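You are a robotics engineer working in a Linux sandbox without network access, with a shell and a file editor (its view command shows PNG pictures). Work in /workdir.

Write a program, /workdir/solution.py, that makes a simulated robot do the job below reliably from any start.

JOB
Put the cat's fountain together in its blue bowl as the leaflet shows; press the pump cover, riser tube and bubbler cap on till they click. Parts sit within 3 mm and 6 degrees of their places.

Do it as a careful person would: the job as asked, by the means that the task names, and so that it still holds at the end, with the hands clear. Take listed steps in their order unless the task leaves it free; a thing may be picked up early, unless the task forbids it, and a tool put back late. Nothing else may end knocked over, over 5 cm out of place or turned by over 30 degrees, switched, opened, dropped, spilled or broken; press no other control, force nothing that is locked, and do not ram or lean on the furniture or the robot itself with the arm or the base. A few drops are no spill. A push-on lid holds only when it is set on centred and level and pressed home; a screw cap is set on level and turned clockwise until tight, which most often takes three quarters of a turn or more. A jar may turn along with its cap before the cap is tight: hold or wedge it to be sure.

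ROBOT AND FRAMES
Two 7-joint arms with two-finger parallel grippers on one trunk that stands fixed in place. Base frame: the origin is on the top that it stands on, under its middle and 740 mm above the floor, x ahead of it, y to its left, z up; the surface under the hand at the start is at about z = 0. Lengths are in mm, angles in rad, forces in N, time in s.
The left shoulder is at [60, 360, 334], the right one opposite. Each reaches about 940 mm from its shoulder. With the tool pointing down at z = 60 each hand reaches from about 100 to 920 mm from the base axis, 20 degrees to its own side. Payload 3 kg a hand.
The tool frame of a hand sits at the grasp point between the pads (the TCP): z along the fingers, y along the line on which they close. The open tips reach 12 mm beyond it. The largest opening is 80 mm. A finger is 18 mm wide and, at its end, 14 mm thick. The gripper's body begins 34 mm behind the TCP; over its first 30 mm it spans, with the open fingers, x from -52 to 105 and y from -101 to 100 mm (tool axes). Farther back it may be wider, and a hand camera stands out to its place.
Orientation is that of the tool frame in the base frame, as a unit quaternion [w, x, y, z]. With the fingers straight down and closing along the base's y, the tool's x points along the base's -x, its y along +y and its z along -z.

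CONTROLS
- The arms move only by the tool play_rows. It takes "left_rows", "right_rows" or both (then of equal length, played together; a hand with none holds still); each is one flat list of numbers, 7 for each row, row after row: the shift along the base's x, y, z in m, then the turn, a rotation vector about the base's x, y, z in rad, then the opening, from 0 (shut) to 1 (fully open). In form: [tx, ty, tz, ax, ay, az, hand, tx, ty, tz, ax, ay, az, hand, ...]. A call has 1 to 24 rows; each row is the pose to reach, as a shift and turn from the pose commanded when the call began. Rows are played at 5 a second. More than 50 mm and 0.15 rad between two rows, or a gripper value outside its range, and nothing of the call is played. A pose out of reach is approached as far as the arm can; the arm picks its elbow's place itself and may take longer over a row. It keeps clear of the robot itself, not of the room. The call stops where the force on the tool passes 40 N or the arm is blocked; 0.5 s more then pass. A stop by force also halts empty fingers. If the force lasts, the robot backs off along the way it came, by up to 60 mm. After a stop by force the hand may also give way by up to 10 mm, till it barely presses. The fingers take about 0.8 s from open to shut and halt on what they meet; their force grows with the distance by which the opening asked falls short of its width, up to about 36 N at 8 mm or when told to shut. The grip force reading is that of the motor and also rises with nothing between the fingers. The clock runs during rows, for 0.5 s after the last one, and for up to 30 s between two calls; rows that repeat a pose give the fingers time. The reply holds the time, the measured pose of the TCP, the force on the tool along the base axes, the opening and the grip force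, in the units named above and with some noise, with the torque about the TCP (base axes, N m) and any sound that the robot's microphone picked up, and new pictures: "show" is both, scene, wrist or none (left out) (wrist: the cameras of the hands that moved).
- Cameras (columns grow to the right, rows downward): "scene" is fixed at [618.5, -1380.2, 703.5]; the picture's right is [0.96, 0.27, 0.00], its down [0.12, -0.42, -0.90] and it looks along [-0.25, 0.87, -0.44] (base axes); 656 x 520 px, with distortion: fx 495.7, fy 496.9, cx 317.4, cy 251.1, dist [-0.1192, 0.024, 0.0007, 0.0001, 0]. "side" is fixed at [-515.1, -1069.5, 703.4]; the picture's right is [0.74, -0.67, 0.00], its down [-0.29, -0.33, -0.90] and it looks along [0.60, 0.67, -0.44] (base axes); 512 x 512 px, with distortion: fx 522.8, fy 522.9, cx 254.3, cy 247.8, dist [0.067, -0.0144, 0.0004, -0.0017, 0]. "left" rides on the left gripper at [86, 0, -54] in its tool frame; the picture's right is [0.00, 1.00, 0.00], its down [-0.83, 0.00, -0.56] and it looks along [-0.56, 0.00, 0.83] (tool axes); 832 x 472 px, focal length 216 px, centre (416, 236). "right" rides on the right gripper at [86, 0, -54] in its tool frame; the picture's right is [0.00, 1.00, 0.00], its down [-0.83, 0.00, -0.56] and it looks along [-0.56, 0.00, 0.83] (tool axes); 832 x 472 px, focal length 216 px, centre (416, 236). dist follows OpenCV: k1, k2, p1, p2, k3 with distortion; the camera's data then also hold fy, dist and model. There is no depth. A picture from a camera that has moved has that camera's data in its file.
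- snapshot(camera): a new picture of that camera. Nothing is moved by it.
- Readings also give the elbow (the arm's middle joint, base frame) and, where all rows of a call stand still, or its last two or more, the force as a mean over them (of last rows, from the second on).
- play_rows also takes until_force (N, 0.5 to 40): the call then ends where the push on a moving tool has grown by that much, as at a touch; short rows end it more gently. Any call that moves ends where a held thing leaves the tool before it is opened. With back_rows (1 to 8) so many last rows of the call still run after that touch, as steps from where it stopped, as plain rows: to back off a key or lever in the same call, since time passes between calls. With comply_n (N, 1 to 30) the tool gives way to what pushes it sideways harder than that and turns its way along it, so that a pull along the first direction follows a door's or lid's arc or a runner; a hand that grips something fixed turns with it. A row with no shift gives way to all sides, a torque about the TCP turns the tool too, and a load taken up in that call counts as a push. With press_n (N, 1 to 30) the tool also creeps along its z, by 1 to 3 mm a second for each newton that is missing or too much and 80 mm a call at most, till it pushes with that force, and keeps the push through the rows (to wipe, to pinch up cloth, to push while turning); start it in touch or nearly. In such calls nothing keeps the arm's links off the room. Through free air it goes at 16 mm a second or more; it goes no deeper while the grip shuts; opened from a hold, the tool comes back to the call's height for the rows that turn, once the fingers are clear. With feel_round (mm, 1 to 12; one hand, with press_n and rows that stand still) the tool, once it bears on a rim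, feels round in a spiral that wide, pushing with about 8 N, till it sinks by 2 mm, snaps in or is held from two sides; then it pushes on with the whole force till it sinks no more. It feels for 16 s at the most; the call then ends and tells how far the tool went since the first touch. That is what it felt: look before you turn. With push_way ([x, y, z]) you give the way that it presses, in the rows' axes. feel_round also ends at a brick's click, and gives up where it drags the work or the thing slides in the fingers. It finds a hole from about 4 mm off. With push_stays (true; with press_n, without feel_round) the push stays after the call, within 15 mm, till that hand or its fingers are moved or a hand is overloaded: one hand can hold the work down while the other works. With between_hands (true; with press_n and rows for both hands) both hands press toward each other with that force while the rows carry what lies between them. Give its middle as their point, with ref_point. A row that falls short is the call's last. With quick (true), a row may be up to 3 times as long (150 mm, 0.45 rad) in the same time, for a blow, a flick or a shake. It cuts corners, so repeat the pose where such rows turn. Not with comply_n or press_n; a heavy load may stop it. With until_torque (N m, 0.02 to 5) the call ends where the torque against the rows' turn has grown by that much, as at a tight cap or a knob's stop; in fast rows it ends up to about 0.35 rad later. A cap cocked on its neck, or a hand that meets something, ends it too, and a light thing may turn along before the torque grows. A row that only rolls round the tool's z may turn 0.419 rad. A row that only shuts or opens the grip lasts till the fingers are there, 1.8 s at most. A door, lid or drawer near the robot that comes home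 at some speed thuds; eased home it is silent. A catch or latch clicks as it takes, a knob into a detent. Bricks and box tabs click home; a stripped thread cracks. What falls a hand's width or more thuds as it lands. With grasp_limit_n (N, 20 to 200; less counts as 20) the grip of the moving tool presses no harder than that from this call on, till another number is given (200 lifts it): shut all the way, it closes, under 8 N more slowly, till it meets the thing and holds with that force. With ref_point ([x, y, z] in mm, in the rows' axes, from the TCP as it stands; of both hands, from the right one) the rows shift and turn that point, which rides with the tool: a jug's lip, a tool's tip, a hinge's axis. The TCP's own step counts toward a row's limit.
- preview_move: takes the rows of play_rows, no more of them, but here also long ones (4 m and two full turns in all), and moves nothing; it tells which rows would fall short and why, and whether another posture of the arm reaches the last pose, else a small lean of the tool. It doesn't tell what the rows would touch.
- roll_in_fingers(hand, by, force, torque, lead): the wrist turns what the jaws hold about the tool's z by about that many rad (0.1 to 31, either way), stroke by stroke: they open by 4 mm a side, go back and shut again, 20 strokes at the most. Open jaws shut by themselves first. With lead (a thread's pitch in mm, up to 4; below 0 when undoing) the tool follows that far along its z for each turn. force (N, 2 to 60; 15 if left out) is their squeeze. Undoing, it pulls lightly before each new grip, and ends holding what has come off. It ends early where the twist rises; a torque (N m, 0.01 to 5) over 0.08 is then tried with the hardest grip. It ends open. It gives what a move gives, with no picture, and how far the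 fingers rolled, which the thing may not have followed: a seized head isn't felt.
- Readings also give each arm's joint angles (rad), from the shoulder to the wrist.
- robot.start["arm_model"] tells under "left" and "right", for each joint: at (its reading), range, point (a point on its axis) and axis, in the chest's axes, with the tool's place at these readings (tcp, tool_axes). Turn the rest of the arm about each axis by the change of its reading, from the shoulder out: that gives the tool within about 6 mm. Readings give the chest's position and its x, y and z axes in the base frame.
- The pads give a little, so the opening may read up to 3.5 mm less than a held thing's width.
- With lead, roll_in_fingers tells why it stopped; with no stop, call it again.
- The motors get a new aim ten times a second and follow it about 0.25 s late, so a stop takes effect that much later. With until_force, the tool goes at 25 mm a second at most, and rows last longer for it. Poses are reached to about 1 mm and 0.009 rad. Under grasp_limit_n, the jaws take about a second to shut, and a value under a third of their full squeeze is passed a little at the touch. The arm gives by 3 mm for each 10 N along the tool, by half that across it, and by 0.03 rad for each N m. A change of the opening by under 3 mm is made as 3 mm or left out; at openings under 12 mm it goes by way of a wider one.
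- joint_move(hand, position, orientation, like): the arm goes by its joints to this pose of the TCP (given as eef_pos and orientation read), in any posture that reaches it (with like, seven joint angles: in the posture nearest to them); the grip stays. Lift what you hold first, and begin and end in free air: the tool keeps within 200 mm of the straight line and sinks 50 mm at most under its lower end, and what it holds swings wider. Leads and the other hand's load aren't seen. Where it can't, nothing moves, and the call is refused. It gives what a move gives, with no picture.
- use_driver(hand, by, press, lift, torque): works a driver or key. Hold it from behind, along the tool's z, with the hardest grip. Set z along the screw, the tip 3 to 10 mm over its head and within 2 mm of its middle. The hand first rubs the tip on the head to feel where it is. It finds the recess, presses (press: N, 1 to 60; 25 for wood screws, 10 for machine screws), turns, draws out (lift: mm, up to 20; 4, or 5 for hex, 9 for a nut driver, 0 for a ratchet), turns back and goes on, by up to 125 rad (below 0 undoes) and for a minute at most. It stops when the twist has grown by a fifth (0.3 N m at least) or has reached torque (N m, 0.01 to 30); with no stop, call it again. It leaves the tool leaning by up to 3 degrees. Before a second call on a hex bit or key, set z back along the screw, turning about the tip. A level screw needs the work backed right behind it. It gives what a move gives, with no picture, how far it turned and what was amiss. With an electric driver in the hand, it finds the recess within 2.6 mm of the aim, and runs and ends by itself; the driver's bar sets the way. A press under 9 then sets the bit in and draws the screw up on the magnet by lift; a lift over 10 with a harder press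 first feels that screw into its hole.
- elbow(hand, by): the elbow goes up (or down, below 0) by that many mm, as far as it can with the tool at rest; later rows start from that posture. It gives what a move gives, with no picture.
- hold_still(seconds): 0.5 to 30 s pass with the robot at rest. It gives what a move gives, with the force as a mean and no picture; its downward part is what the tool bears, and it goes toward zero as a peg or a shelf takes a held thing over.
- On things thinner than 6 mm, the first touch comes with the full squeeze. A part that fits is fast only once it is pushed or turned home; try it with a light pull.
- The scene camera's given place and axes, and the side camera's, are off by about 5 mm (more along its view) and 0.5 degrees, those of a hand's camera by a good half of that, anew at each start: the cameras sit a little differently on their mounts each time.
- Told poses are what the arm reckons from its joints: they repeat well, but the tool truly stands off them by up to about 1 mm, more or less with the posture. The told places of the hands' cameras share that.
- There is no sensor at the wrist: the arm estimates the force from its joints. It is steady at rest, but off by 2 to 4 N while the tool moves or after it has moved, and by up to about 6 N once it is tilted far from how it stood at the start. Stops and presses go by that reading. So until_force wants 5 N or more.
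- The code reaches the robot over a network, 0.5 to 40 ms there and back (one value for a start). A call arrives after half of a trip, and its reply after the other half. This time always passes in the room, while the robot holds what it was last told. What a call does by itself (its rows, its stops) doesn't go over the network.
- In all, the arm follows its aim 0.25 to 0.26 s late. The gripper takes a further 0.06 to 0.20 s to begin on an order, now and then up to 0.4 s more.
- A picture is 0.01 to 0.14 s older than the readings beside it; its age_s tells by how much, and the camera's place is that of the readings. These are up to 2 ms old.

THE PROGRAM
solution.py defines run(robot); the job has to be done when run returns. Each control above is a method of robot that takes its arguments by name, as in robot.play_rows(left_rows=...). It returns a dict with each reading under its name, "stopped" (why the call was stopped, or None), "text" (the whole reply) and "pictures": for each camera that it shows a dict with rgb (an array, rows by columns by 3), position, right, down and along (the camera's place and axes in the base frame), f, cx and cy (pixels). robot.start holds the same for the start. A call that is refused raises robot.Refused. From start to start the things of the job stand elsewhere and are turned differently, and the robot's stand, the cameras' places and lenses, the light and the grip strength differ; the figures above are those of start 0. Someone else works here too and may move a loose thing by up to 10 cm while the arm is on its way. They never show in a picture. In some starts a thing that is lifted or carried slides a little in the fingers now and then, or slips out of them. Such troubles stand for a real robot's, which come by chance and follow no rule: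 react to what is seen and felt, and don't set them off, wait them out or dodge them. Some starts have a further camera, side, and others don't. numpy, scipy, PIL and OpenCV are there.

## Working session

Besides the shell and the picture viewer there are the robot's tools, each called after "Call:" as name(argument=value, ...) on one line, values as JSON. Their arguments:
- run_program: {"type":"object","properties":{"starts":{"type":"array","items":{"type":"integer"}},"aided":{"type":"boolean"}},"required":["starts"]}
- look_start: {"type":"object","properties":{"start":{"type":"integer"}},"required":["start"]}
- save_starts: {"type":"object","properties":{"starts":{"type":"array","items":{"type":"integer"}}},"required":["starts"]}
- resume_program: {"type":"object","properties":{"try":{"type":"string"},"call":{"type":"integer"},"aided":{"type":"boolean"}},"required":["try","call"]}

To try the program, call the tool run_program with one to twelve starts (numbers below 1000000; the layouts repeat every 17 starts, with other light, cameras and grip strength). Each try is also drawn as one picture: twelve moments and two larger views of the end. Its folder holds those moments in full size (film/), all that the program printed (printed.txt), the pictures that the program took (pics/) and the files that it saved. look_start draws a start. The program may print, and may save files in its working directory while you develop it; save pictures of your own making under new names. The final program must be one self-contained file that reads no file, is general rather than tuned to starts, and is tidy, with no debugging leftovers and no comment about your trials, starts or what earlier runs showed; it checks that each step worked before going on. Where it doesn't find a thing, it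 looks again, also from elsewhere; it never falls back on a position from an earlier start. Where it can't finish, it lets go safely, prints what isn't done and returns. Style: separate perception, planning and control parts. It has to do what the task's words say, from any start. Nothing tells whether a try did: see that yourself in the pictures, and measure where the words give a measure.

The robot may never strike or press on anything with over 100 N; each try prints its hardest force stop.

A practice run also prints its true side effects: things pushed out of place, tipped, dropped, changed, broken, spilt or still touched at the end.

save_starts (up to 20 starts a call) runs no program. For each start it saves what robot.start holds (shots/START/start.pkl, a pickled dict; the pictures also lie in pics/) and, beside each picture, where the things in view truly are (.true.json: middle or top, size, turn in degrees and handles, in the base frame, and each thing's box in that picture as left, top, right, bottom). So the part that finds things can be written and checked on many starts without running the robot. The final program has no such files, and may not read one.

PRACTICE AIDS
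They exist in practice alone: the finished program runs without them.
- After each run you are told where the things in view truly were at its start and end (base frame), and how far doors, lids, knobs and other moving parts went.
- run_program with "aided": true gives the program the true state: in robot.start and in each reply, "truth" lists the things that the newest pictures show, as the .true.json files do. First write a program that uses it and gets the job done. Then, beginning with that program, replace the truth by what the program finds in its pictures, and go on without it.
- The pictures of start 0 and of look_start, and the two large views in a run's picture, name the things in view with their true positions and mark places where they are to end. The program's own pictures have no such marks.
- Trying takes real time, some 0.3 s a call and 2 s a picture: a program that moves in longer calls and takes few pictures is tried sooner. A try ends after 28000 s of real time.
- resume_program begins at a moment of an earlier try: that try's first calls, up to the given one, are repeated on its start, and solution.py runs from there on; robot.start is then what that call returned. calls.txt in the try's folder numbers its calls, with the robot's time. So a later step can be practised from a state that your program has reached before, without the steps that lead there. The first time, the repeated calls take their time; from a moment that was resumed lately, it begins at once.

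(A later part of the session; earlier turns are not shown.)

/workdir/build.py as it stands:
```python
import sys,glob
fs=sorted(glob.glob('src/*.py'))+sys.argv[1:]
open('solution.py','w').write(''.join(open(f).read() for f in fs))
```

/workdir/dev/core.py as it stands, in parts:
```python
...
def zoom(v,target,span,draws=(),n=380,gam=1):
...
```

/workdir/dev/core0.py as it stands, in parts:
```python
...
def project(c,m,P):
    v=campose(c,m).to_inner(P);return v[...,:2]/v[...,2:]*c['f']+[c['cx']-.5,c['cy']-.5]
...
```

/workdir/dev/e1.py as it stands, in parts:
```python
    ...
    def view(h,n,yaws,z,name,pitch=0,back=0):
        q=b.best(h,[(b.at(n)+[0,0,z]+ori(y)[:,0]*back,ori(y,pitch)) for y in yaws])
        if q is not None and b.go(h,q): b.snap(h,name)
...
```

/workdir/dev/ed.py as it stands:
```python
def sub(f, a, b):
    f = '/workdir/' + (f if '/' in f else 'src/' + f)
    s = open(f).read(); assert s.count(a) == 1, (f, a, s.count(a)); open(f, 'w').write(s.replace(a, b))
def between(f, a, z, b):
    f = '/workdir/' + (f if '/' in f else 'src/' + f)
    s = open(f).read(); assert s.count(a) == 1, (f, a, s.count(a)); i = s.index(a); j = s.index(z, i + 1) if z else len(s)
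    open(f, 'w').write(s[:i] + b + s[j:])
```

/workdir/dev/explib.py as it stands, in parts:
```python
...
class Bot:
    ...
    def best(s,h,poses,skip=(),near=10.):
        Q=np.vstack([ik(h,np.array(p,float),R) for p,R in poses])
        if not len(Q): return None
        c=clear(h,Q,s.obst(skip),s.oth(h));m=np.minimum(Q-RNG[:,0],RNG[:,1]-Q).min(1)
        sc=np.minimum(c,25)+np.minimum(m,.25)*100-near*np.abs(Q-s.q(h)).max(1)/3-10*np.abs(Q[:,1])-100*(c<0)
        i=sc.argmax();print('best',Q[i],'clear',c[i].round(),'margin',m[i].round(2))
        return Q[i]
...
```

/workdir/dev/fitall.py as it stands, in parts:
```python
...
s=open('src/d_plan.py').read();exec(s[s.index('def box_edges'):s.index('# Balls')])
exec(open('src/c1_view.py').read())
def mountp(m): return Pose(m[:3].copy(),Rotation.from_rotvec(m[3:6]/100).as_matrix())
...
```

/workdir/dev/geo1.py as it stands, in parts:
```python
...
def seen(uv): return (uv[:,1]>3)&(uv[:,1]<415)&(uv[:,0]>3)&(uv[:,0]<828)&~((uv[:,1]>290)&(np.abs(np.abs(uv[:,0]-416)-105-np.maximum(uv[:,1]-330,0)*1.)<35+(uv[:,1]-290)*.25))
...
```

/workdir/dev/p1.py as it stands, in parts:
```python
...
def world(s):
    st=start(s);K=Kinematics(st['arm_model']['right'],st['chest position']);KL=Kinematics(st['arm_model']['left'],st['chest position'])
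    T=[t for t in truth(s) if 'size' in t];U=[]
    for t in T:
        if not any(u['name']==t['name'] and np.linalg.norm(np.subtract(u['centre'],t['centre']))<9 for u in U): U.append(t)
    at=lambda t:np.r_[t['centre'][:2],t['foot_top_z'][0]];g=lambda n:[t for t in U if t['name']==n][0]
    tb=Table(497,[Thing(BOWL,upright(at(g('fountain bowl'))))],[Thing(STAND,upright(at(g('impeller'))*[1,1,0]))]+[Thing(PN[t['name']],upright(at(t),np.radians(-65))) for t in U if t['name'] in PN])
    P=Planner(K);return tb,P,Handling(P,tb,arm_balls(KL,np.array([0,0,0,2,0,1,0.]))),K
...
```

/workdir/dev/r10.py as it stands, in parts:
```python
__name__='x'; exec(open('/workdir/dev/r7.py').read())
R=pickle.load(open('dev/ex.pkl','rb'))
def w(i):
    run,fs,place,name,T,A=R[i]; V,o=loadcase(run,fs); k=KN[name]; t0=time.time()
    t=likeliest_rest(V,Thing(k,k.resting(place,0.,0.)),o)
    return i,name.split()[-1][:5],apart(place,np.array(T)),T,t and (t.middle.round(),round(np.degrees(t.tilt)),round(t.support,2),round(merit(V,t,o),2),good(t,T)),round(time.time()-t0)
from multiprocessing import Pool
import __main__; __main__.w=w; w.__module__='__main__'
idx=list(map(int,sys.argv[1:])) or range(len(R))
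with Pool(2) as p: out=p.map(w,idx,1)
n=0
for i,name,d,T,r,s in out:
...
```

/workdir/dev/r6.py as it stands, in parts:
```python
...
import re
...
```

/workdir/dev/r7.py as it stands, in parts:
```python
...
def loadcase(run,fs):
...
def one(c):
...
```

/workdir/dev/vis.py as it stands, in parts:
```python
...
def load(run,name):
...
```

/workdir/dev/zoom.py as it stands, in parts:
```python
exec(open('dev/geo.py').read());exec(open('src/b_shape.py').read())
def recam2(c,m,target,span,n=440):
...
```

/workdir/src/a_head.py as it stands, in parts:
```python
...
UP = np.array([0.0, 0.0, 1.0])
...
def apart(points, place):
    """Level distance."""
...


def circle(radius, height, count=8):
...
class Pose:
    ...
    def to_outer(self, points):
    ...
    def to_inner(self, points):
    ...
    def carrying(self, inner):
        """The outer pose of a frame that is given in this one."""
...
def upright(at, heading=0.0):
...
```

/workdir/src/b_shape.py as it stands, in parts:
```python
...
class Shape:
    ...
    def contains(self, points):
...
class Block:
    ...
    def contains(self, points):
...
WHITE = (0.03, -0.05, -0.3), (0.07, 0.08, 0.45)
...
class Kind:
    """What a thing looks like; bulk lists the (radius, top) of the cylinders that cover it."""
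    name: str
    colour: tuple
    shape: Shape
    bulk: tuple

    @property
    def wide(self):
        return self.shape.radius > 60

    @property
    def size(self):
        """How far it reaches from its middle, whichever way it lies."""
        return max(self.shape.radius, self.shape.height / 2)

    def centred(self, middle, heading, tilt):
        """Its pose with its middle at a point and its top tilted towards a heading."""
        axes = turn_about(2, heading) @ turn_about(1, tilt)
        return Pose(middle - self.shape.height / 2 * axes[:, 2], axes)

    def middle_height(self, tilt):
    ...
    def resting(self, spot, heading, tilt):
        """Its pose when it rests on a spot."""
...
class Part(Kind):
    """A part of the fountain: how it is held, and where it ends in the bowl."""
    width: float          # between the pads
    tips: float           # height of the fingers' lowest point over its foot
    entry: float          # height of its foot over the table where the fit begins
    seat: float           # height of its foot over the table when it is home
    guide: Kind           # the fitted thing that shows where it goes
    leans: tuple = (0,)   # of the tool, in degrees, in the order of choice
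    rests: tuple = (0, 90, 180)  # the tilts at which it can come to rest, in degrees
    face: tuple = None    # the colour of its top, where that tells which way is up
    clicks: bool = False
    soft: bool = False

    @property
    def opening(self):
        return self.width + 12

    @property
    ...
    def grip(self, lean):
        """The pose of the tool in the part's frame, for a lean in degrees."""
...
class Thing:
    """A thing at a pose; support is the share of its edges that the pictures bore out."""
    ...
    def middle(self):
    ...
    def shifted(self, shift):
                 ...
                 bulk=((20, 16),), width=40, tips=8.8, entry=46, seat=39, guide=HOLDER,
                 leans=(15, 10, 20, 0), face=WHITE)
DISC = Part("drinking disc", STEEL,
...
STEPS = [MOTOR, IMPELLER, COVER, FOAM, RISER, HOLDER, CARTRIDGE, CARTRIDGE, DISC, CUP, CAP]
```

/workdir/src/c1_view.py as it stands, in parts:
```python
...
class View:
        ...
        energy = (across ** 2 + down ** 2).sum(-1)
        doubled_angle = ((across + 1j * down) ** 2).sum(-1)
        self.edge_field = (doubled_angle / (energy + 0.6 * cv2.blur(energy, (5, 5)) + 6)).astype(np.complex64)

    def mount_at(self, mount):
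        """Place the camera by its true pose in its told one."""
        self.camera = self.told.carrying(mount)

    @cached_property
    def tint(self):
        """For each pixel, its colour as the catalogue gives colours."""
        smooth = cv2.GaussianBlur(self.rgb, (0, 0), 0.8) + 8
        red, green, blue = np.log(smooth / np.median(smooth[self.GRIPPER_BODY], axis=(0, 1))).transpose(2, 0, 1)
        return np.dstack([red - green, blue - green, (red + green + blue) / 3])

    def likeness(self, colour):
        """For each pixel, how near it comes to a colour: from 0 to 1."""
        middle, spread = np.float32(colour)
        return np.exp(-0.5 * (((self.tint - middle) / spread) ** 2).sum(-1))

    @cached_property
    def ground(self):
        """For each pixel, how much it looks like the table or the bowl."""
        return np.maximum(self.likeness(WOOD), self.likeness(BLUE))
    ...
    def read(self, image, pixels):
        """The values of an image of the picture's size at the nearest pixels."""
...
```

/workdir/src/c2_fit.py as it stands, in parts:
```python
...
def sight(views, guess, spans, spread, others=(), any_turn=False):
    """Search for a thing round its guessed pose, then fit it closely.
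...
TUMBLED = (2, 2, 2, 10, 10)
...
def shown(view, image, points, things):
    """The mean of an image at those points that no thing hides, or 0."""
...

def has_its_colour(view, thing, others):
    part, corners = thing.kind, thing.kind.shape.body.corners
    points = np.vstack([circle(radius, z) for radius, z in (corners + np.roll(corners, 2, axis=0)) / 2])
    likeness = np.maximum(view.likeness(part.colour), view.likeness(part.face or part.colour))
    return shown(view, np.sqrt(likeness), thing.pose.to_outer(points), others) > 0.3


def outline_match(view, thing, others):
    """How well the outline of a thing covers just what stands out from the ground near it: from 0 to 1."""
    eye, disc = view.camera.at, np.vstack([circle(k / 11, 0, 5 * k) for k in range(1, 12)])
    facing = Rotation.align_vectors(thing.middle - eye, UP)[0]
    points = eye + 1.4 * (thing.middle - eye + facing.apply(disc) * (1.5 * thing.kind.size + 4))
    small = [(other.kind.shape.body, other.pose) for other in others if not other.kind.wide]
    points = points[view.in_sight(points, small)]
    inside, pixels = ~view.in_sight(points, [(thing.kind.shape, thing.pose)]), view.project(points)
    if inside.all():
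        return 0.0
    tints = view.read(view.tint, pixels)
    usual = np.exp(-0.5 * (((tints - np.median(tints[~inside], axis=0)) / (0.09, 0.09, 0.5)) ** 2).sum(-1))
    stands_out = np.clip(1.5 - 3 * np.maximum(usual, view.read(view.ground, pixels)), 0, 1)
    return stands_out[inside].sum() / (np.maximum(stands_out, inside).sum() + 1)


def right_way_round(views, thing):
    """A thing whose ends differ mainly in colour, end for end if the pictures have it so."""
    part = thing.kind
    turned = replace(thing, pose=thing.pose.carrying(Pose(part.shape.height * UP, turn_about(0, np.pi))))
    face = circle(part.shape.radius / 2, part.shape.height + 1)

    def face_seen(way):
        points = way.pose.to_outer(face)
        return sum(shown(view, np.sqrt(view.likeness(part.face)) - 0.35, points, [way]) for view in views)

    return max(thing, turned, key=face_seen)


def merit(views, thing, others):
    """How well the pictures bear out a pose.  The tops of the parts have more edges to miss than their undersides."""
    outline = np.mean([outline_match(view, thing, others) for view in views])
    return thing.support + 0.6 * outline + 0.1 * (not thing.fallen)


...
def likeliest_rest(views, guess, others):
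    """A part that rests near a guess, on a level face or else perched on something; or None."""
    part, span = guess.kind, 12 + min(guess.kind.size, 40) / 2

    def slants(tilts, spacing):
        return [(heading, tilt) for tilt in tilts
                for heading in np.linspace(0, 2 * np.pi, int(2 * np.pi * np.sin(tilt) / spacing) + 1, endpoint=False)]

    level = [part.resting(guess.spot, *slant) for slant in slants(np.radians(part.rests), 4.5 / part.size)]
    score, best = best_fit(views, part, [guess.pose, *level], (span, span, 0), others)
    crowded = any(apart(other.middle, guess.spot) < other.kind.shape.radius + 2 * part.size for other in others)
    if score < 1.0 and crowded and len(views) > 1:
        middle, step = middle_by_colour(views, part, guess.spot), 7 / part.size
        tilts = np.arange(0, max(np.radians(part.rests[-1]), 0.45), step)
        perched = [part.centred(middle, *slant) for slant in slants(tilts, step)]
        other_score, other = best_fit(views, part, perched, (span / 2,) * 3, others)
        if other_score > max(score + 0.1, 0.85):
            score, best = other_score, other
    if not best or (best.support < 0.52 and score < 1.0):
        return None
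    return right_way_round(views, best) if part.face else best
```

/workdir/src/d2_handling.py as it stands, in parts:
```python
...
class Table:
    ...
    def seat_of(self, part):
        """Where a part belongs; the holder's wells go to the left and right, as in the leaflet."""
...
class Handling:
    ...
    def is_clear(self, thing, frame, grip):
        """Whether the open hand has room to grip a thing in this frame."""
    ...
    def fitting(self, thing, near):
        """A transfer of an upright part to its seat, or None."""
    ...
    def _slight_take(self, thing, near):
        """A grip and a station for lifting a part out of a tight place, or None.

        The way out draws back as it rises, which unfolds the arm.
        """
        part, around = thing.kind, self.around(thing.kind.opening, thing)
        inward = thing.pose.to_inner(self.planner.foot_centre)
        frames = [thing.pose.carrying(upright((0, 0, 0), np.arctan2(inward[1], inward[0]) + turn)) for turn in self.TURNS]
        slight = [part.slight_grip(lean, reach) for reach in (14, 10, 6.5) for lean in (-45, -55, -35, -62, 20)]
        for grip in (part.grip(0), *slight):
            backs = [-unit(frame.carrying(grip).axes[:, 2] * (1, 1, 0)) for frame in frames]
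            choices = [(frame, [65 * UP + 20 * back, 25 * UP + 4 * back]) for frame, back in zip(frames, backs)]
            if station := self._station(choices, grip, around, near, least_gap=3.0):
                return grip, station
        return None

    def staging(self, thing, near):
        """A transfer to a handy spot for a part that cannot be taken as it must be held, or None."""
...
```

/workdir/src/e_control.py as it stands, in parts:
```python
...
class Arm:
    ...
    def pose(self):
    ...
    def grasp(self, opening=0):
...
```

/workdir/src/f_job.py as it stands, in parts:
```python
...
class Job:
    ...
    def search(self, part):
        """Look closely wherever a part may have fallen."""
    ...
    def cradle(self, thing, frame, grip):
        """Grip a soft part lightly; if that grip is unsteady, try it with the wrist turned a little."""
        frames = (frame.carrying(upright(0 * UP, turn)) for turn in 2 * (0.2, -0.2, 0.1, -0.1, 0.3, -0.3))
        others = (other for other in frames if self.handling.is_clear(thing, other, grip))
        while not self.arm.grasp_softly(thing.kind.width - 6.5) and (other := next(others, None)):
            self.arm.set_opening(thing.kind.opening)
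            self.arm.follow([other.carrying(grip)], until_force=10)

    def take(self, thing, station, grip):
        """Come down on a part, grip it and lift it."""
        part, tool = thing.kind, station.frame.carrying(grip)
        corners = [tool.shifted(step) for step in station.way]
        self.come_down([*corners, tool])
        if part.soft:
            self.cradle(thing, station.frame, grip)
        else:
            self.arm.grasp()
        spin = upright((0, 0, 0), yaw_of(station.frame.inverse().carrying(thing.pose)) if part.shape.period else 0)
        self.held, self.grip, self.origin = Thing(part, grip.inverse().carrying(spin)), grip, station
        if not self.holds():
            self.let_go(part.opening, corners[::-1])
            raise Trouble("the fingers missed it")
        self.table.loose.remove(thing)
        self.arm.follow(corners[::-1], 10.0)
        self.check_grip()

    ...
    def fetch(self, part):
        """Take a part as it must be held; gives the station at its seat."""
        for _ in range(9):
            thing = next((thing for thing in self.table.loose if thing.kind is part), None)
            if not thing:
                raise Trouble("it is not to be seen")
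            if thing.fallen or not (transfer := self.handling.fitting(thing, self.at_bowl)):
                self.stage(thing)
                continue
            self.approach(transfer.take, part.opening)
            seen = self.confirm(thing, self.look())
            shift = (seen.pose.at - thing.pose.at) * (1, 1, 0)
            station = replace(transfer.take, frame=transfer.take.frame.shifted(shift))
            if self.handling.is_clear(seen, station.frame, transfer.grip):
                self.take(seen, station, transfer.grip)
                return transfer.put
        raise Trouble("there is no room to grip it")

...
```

```bash
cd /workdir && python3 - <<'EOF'
exec(open('dev/ed.py').read())
# cartridge: both ends look alike
sub('b_shape.py', "face: tuple = None    # the colour of its top, where that tells which way is up", "face: tuple = None    # the colour of its ends, where that is another")
sub('b_shape.py', "leans=(15, 10, 20, 0), face=WHITE)", "leans=(15, 10, 20, 0), rests=(0, 90), face=WHITE)")
between('c2_fit.py', "def right_way_round(", "def merit(", '''def oddness(thing, others):
    """How unlike a rest a pose is, sunk in other things or afloat with nothing near: from 0 to 1."""
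    near = [other for other in others if apart(other.middle, thing.middle) < other.kind.shape.radius + thing.kind.size]
    if not near:
        return np.clip((abs(thing.spot[2]) - 2) / 10, 0, 0.3)
    points = thing.pose.to_outer(thing.kind.core)
    return np.any([other.kind.shape.body.contains(other.pose.to_inner(points)) for other in near], axis=0).mean()


''')
sub('c2_fit.py', "return thing.support + 0.6 * outline + 0.1 * (not thing.fallen)", "return thing.support + 0.6 * outline + 0.1 * (not thing.fallen) - oddness(thing, others)")
sub('c2_fit.py', '''    if not best or (best.support < 0.52 and score < 1.0):
        return None
    return right_way_round(views, best) if part.face else best''', '''    return best if best and (score > 1.0 or best.support - oddness(best, others) > 0.52) else None''')
sub('b_shape.py', '''    def centred(self, middle, heading, tilt):''', '''    @cached_property
    def core(self):
        """Points spread through its material."""
        points = np.random.default_rng(0).uniform((-1, -1, 0), 1, (1500, 3))
        points *= (self.shape.radius, self.shape.radius, self.shape.height)
        return points[self.shape.body.contains(points)]

    def centred(self, middle, heading, tilt):''')
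# a soft part that stands askew is first moved to a free spot, with a single grip
sub('b_shape.py', '''    @property
    def fallen(self):''', '''    @property
    def askew(self):
        return self.tilt > 0.04

    @property
    def fallen(self):''')
sub('f_job.py', '''        if part.soft:
            self.cradle(thing, station.frame, grip)
        else:
            self.arm.grasp()''', '''        if part.soft:
            self.cradle(thing, station.frame, grip)
        else:
            self.arm.grasp()''')
sub('f_job.py', '''        """Grip a soft part lightly; if that grip is unsteady, try it with the wrist turned a little."""
        frames = (frame.carrying(upright(0 * UP, turn)) for turn in 2 * (0.2, -0.2, 0.1, -0.1, 0.3, -0.3))
''', '''        """Grip a soft part lightly; if it stands firm and that grip is unsteady, try with the wrist turned a little."""
        turns = () if thing.askew else 2 * (0.2, -0.2, 0.1, -0.1, 0.3, -0.3)
        frames = (frame.carrying(upright(0 * UP, turn)) for turn in turns)
''')
sub('f_job.py', "            if thing.fallen or not (transfer := self.handling.fitting(thing, self.at_bowl)):", "            if not (transfer := thing.stands_well and self.handling.fitting(thing, self.at_bowl)):")
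sub('f_job.py', "            if self.handling.is_clear(seen, station.frame, transfer.grip):", "            if seen.stands_well and self.handling.is_clear(seen, station.frame, transfer.grip):")
sub('b_shape.py', '''    @property
    def spot(self):''', '''    @property
    def stands_well(self):
        """Whether it can be taken for its seat as it is; the pads square a hard part up, but not a soft one."""
        return not (self.askew if self.kind.soft else self.fallen)

    @property
    def spot(self):''')
sub('d2_handling.py', "        for grip in (part.grip(0), *slight):", "        raised = [part.grip(lean).shifted(3 * UP) for lean in (0, 15, -20, -45)]\n        for grip in (part.grip(0), *slight, *raised):")
EOF
cat > dev/r12.py <<'EOF'
__name__='x'; exec(open('/workdir/dev/r7.py').read())
C=[]
for run in sorted(glob.glob('runs/044*')):
    run=run[5:]; sn=[]; seen=[]
    for l in open('runs/'+run+'/log.txt'):
        if ' snapshot ' in l: sn.append(l.split()[2])
        elif 'inventory' in l or 'TROUBLE' in l or 'watch_held' in l: sn=[]
        if '# examine' in l:
            m=re.search(r'examine \[([^]]*)\]',l); fs=sn[-2:]; sn=[]
            T=[(float(a),float(b),float(c or 0) if c!='None' else 0.) for a,b,c in re.findall(r'T\[([-\d.]+), ([-\d.]+)\] z[-\d.]+ t(\w*)',l)]
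            place=np.array(m[1].split(),float)
            if not fs or not T: continue
            key=(fs[0].split('_')[-1],*np.round(place[:2]/6),*np.round(np.ravel(T)/4))
            if key in seen: continue
            seen.append(key)
            C.append((run,fs,place,next(p for p in STEPS if p.name.endswith(key[0])).name,min(T,key=lambda t:apart(np.array(t),place)),None))
R=pickle.load(open('dev/ex.pkl','rb'))[:138]; print(len(R),len(C)); pickle.dump(R+C,open('dev/ex.pkl','wb'))
EOF
cp dev/ex.pkl dev/ex138.pkl; python3 dev/r12.py; cp -r src /tmp/src_new; (time python3 dev/r10.py) > /tmp/new.txt 2>&1; tail -70 /tmp/new.txt
```

```text
138 65
Still running in the background as job /tmp/bash_jobs.1000/61a2d347ae3e (pid 4242).
```

```bash
cd /workdir; cat /tmp/bash_jobs.1000/61a2d347ae3e/rc 2>/dev/null; pgrep -af r10.py; diff -rq src old/src_044; tail -80 /tmp/new.txt
```

```text
0
Files src/b_shape.py and old/src_044/b_shape.py differ
Files src/c2_fit.py and old/src_044/c2_fit.py differ
Files src/d2_handling.py and old/src_044/d2_handling.py differ
Files src/f_job.py and old/src_044/f_job.py differ
1 motor d4 (349.0, -796.0, 0.0) None 1 s
15 motor d5 (272.0, -142.0, 90.0) None 2 s
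31 tube d637 (441.0, -582.0, 90.0) ['[238.  16.   8.]', '91', '0.57', '0.89', 'False'] 5 s
39 tube d633 (441.0, -582.0, 90.0) ['[239.  17.  10.]', '95', '0.53', '0.81', 'False'] 4 s
45 sleev d30 (251.0, -735.0, 90.0) None 2 s
47 sleev d27 (251.0, -735.0, 90.0) None 2 s
49 sleev d19 (251.0, -735.0, 90.0) None 3 s
71 sleev d34 (324.0, -383.0, 128.0) ['[ 326. -384.   35.]', '51', '0.58', '1.11', 'False'] 19 s
74 sleev d26 (324.0, -383.0, 128.0) ['[ 326. -384.   36.]', '52', '0.63', '1.17', 'False'] 14 s
77 sleev d8 (324.0, -383.0, 128.0) ['[ 326. -384.   36.]', '52', '0.66', '1.18', 'False'] 11 s
84 impel d93 (263.0, -492.0, 75.0) ['[ 158. -529.   10.]', '175', '0.76', '0.62', 'False'] 9 s
122 motor d62 (323.0, -238.0, 0.0) ['[ 277. -191.   11.]', '178', '0.73', '1.3', 'False'] 2 s
141 sleev d14 (292.0, -373.0, 118.0) ['[ 292. -374.   35.]', '62', '0.68', '1.23', 'False'] 10 s
142 sleev d1 (292.0, -373.0, 118.0) ['[ 292. -374.   35.]', '62', '0.69', '1.19', 'False'] 9 s
143 tube d79 (161.0, -573.0, 0.0) ['[ 227. -531.   35.]', '0', '0.89', '1.36', 'False'] 3 s
149 cartr d13 (316.0, -395.0, 167.0) ['[ 316. -395.   50.]', '14', '0.86', '1.1', 'False'] 3 s
159 cartr d17 (350.0, -302.0, 180.0) ['[ 350. -301.   46.]', '1', '0.78', '1.02', 'False'] 3 s
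168 cartr d1 (387.0, -439.0, 180.0) ['[ 387. -438.    8.]', '0', '0.85', '1.31', 'False'] 2 s
171 cup d89 (245.0, -120.0, 10.0) ['[ 320. -164.   14.]', '180', '0.66', '1.17', 'False'] 4 s
172 cup d87 (245.0, -120.0, 10.0) ['[ 320. -164.   14.]', '180', '0.65', '1.16', 'False'] 4 s
177 cover d3 (295.0, -300.0, 135.0) None 8 s
180 cover d32 (295.0, -300.0, 135.0) None 4 s
182 cover d6 (295.0, -300.0, 135.0) None 8 s
186 cover d4 (295.0, -300.0, 135.0) None 8 s
198 cap d45 (359.0, -648.0, 1.0) ['[ 386. -614.    9.]', '178', '0.82', '1.26', 'False'] 2 s
good 85 max time 53

real	13m38.209s
user	22m4.631s
sys	0m32.544s
```

```bash
cd /workdir; cat > dev/r13.py <<'EOF'
__name__='x'; exec(open('/workdir/dev/r7.py').read())
R=pickle.load(open('dev/ex.pkl','rb')); ims=[]
for i in map(int,sys.argv[1:]):
    run,fs,place,name,T,A=R[i]; V,o=loadcase(run,fs); k=KN[name]
    c=np.r_[T[:2],0]+(6*UP if apart(o[0].middle,np.array(T))<80 else 0)
    hs=np.arange(0,6.28,0.3) if np.sin(np.radians(T[2]))>.1 else [0]
    fits=[sight(V,Thing(k,k.resting(c,h,np.radians(T[2]))),(3,3,3),TUMBLED,o,True) for h in hs]
    f=max(fits,key=lambda t:merit(V,t,o))
    print(i,run,place,T,len(V),f.middle.round(),round(np.degrees(f.tilt)),'s%.2f m%.2f odd%.2f'%(f.support,merit(V,f,o),oddness(f,o)),[has_its_colour(v,f,o) for v in V],
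          [np.median(v.read(v.tint,v.project(f.pose.to_outer(k.core))),axis=0) for v in V])
    for v in (V*2)[:2]: ims.append(zoom(v,f.middle,110,[f],n=260,gam=.7)); cv2.putText(ims[-1],str(i),(3,14),0,.5,(255,255,0))
put(ims,4)
EOF
python3 dev/r13.py 1 15 49 177 182 186
```

```text
1 024_start10 [ 348. -792.    0.] (349.0, -796.0, 0.0) 2 [ 348. -799.    6.] 7 s0.37 m0.51 odd0.30 [np.False_, np.False_] [array([-0.01, -0.53,  0.25], dtype=float32), array([ 0.16, -0.89, -0.57], dtype=float32)]
15 024_start10 [ 273. -147.    0.] (272.0, -142.0, 90.0) 2 [ 272. -146.   17.] 92 s0.49 m0.98 odd0.00 [np.False_, np.False_] [array([-0.03,  0.03, -0.49], dtype=float32), array([-0.07,  0.07, -0.53], dtype=float32)]
49 024_start7 [ 247. -716.    0.] (251.0, -735.0, 90.0) 2 [ 251. -732.   26.] 89 s0.35 m0.62 odd0.00 [np.False_, np.False_] [array([ 0.01, -0.04, -0.14], dtype=float32), array([ 0.1 , -0.1 , -0.57], dtype=float32)]
177 044_start519 [ 292. -301.    5.] (295.0, -300.0, 135.0) 2 [ 295. -301.   20.] 135 s0.67 m0.99 odd0.00 [np.False_, np.False_] [array([-0.17,  0.13, -0.92], dtype=float32), array([-0.14,  0.14, -1.  ], dtype=float32)]
182 044_start519 [ 294. -306.    5.] (295.0, -300.0, 135.0) 2 [ 295. -301.   20.] 135 s0.75 m1.11 odd0.00 [np.False_, np.False_] [array([-0.15,  0.12, -0.84], dtype=float32), array([-0.27,  0.01, -0.36], dtype=float32)]
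186 044_start519 [ 291. -302.    5.] (295.0, -300.0, 135.0) 2 [ 295. -301.   20.] 136 s0.75 m1.08 odd0.00 [np.False_, np.False_] [array([-0.15,  0.13, -0.89], dtype=float32), array([-0.13,  0.13, -0.98], dtype=float32)]
```

View /workdir/pics/a.png

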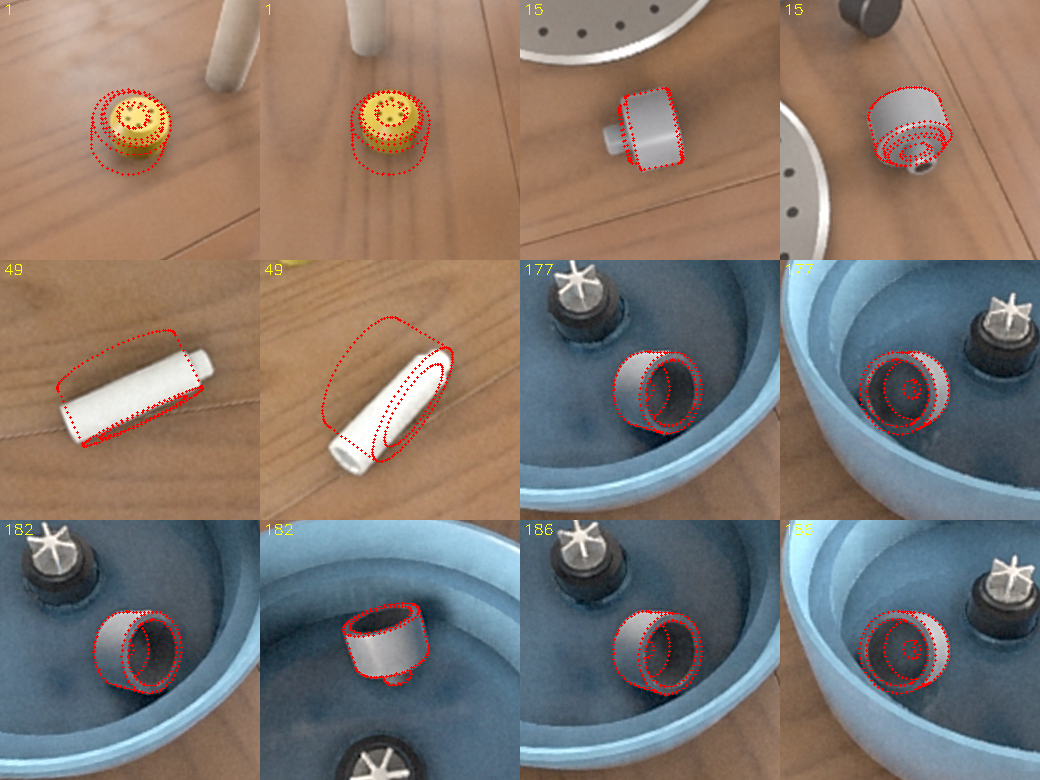

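```bash
cd /workdir && python3 - <<'EOF'
exec(open('dev/ed.py').read())
sub('c1_view.py', '''    def likeness(self, colour):
        """For each pixel, how near it comes to a colour: from 0 to 1."""
        middle, spread = np.float32(colour)
''', '''    def likeness(self, colour, cast=0.0):
        """For each pixel, how near it comes to a colour, in light of up to some cast: from 0 to 1."""
        middle, spread = np.float32(colour) + np.float32([(0, 0, 0), (cast, cast, 0)])
''')
between('c2_fit.py', "def has_its_colour(", "def outline_match(", '''def has_its_colour(view, thing, others):
    part, corners = thing.kind, thing.kind.shape.body.corners
    points = np.vstack([circle(radius, z) for radius, z in (corners + np.roll(corners, 2, axis=0)) / 2])
    likeness = np.max([view.likeness(colour, cast=0.06) for colour in (part.colour, part.face) if colour], axis=0)
    return shown(view, np.sqrt(likeness), thing.pose.to_outer(points), others) > 0.3


''')
EOF
cat dev/p1.py | head -20
cat > dev/p8.py <<'EOF'
import sys; A=sys.argv[1:]; sys.argv=sys.argv[:1]
exec(open('dev/p1.py').read())
rng=np.random.default_rng(int(A[0]))
for case in range(int(A[1])):
    s=rng.integers(17); tb,P,H,K=world(s); near=np.array([0,0,0,2.8,2.7,-.3,0])
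    k=rng.choice([int(a) for a in A[2].split(',')]); p=STEPS[k]
    try:
        for q in STEPS[:k]:
            th=[t for t in tb.loose if t.kind is q]; tb.fitted.append(Thing(q,tb.seat_of(q))); th and tb.loose.remove(th[0])
        th=[t for t in tb.loose if t.kind is p][0]; tb.loose.remove(th)
    except IndexError: continue
    z={6:39,7:39,9:60,10:60}.get(k,6.2); b=tb.fitted[0].pose.at
    for _ in range(3000):
        at=b*(1,1,0)+np.r_[rng.uniform(-80,80,2),z]
        th=Thing(p,p.resting(at,rng.random()*6.28,np.radians(rng.choice(p.rests))))
        pts=th.pose.to_outer(p.core)
        if apart(pts,b).max()<(78 if z<10 else 86) and oddness(th,tb.fitted)==0: break
    else: continue
    th=th.shifted(rng.normal()*.6*UP)
    tb.loose.append(th)
    out=[s,p.name,'r%d'%apart(at,b),'t%d'%round(np.degrees(th.tilt))]; t0=time.time()
    if not th.fallen and H.fitting(th,near): out.append('DIRECT')
    else: out.append('staged' if H.staging(th,near) else 'FAIL')
    print(*out,'%.0fs'%(time.time()-t0),flush=True)
EOF
(timeout 500 python3 dev/p8.py 1 30 0,1,2,3,4 > /tmp/a1.txt 2>&1 &) ; timeout 400 python3 dev/p8.py 2 30 6,7,9,10 | sort -k2; python3 dev/r10.py 177 182 31 39 84; sort -k2 /tmp/a1.txt
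```

```text
exec(open('dev/core.py').read())
from tools_truth import *
PN={p.name:p for p in STEPS}
def world(s):
    st=start(s);K=Kinematics(st['arm_model']['right'],st['chest position']);KL=Kinematics(st['arm_model']['left'],st['chest position'])
    T=[t for t in truth(s) if 'size' in t];U=[]
    for t in T:
        if not any(u['name']==t['name'] and np.linalg.norm(np.subtract(u['centre'],t['centre']))<9 for u in U): U.append(t)
    at=lambda t:np.r_[t['centre'][:2],t['foot_top_z'][0]];g=lambda n:[t for t in U if t['name']==n][0]
    tb=Table(497,[Thing(BOWL,upright(at(g('fountain bowl'))))],[Thing(STAND,upright(at(g('impeller'))*[1,1,0]))]+[Thing(PN[t['name']],upright(at(t),np.radians(-65))) for t in U if t['name'] in PN])
    P=Planner(K);return tb,P,Handling(P,tb,arm_balls(KL,np.array([0,0,0,2,0,1,0.]))),K
def lean_of(g): return np.degrees(np.arctan2(g.axes[0,2],-g.axes[2,2]))
if __name__=='__main__':
  for s in map(int,sys.argv[1:]):
    tb,P,H,K=world(s);near=np.array([0,0,0,2.8,2.7,-.3,0]);out=[];t0=time.time()
    for p in STEPS:
        th=[t for t in tb.loose if t.kind is p]
        if not th: out.append(p.name+' ABSENT');tb.fitted.append(Thing(p,tb.seat_of(p)));continue
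        th=th[0];sh=None;tr=H.fitting(th,near);n=p.name.split()[-1][:4]
        if not tr:
6 bubbler cap r35 t90 staged 1s
2 bubbler cap r41 t90 FAIL 2s
8 bubbler cap r56 t90 staged 1s
13 bubbler cap r63 t180 staged 23s
15 bubbler cap r68 t0 staged 1s
13 bubbler cap r68 t180 staged 6s
7 bubbler cap r69 t0 DIRECT 0s
2 charcoal cartridge r35 t90 staged 2s
0 charcoal cartridge r43 t90 staged 2s
3 charcoal cartridge r45 t0 DIRECT 0s
15 charcoal cartridge r45 t90 staged 4s
5 charcoal cartridge r46 t0 DIRECT 0s
0 charcoal cartridge r49 t90 staged 2s
3 charcoal cartridge r54 t0 DIRECT 0s
16 charcoal cartridge r54 t0 staged 0s
11 charcoal cartridge r55 t90 staged 3s
2 charcoal cartridge r57 t0 DIRECT 0s
8 charcoal cartridge r59 t0 DIRECT 0s
14 charcoal cartridge r61 t90 FAIL 3s
12 charcoal cartridge r63 t0 FAIL 0s
4 charcoal cartridge r63 t0 FAIL 0s
0 charcoal cartridge r71 t90 staged 1s
12 spout cup r34 t90 staged 1s
11 spout cup r35 t54 staged 1s
0 spout cup r36 t54 staged 1s
14 spout cup r36 t90 staged 3s
3 spout cup r46 t0 DIRECT 0s
9 spout cup r46 t54 staged 1s
14 spout cup r52 t54 staged 6s
3 spout cup r56 t90 staged 2s
177 cover d3 (295.0, -300.0, 135.0) ['[ 295. -301.   20.]', '135', '0.69', '1.01', 'True'] 6 s
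182 cover d6 (295.0, -300.0, 135.0) ['[ 295. -301.   20.]', '134', '0.77', '1.13', 'True'] 6 s
31 tube d637 (441.0, -582.0, 90.0) ['[238.  16.   8.]', '91', '0.57', '0.89', 'False'] 4 s
39 tube d633 (441.0, -582.0, 90.0) ['[239.  17.  10.]', '95', '0.53', '0.81', 'False'] 5 s
84 impel d93 (263.0, -492.0, 75.0) ['[ 158. -529.   10.]', '175', '0.76', '0.62', 'False'] 10 s
good 0 max time 10
0 foam sleeve r35 t90 staged 1s
13 foam sleeve r41 t90 staged 5s
15 foam sleeve r50 t0 FAIL 1s
9 foam sleeve r52 t90 FAIL 4s
2 impeller r49 t0 DIRECT 0s
0 impeller r55 t90 FAIL 1s
7 impeller r59 t75 staged 2s
12 impeller r60 t75 FAIL 2s
16 impeller r64 t90 FAIL 2s
6 pump cover r44 t135 FAIL 6s
8 pump cover r53 t90 FAIL 3s
11 pump cover r54 t180 staged 16s
7 pump motor r36 t180 staged 6s
8 pump motor r40 t90 staged 2s
1 pump motor r41 t90 FAIL 3s
15 pump motor r42 t90 FAIL 3s
4 pump motor r48 t180 staged 11s
10 pump motor r53 t180 staged 11s
14 pump motor r53 t90 FAIL 5s
13 pump motor r60 t90 FAIL 3s
7 riser tube r58 t0 DIRECT 0s
```

```bash
cd /workdir && python3 build.py dev/rec.py dev/main.py && cp -r src old/src_048
```

```text
(no output)
```

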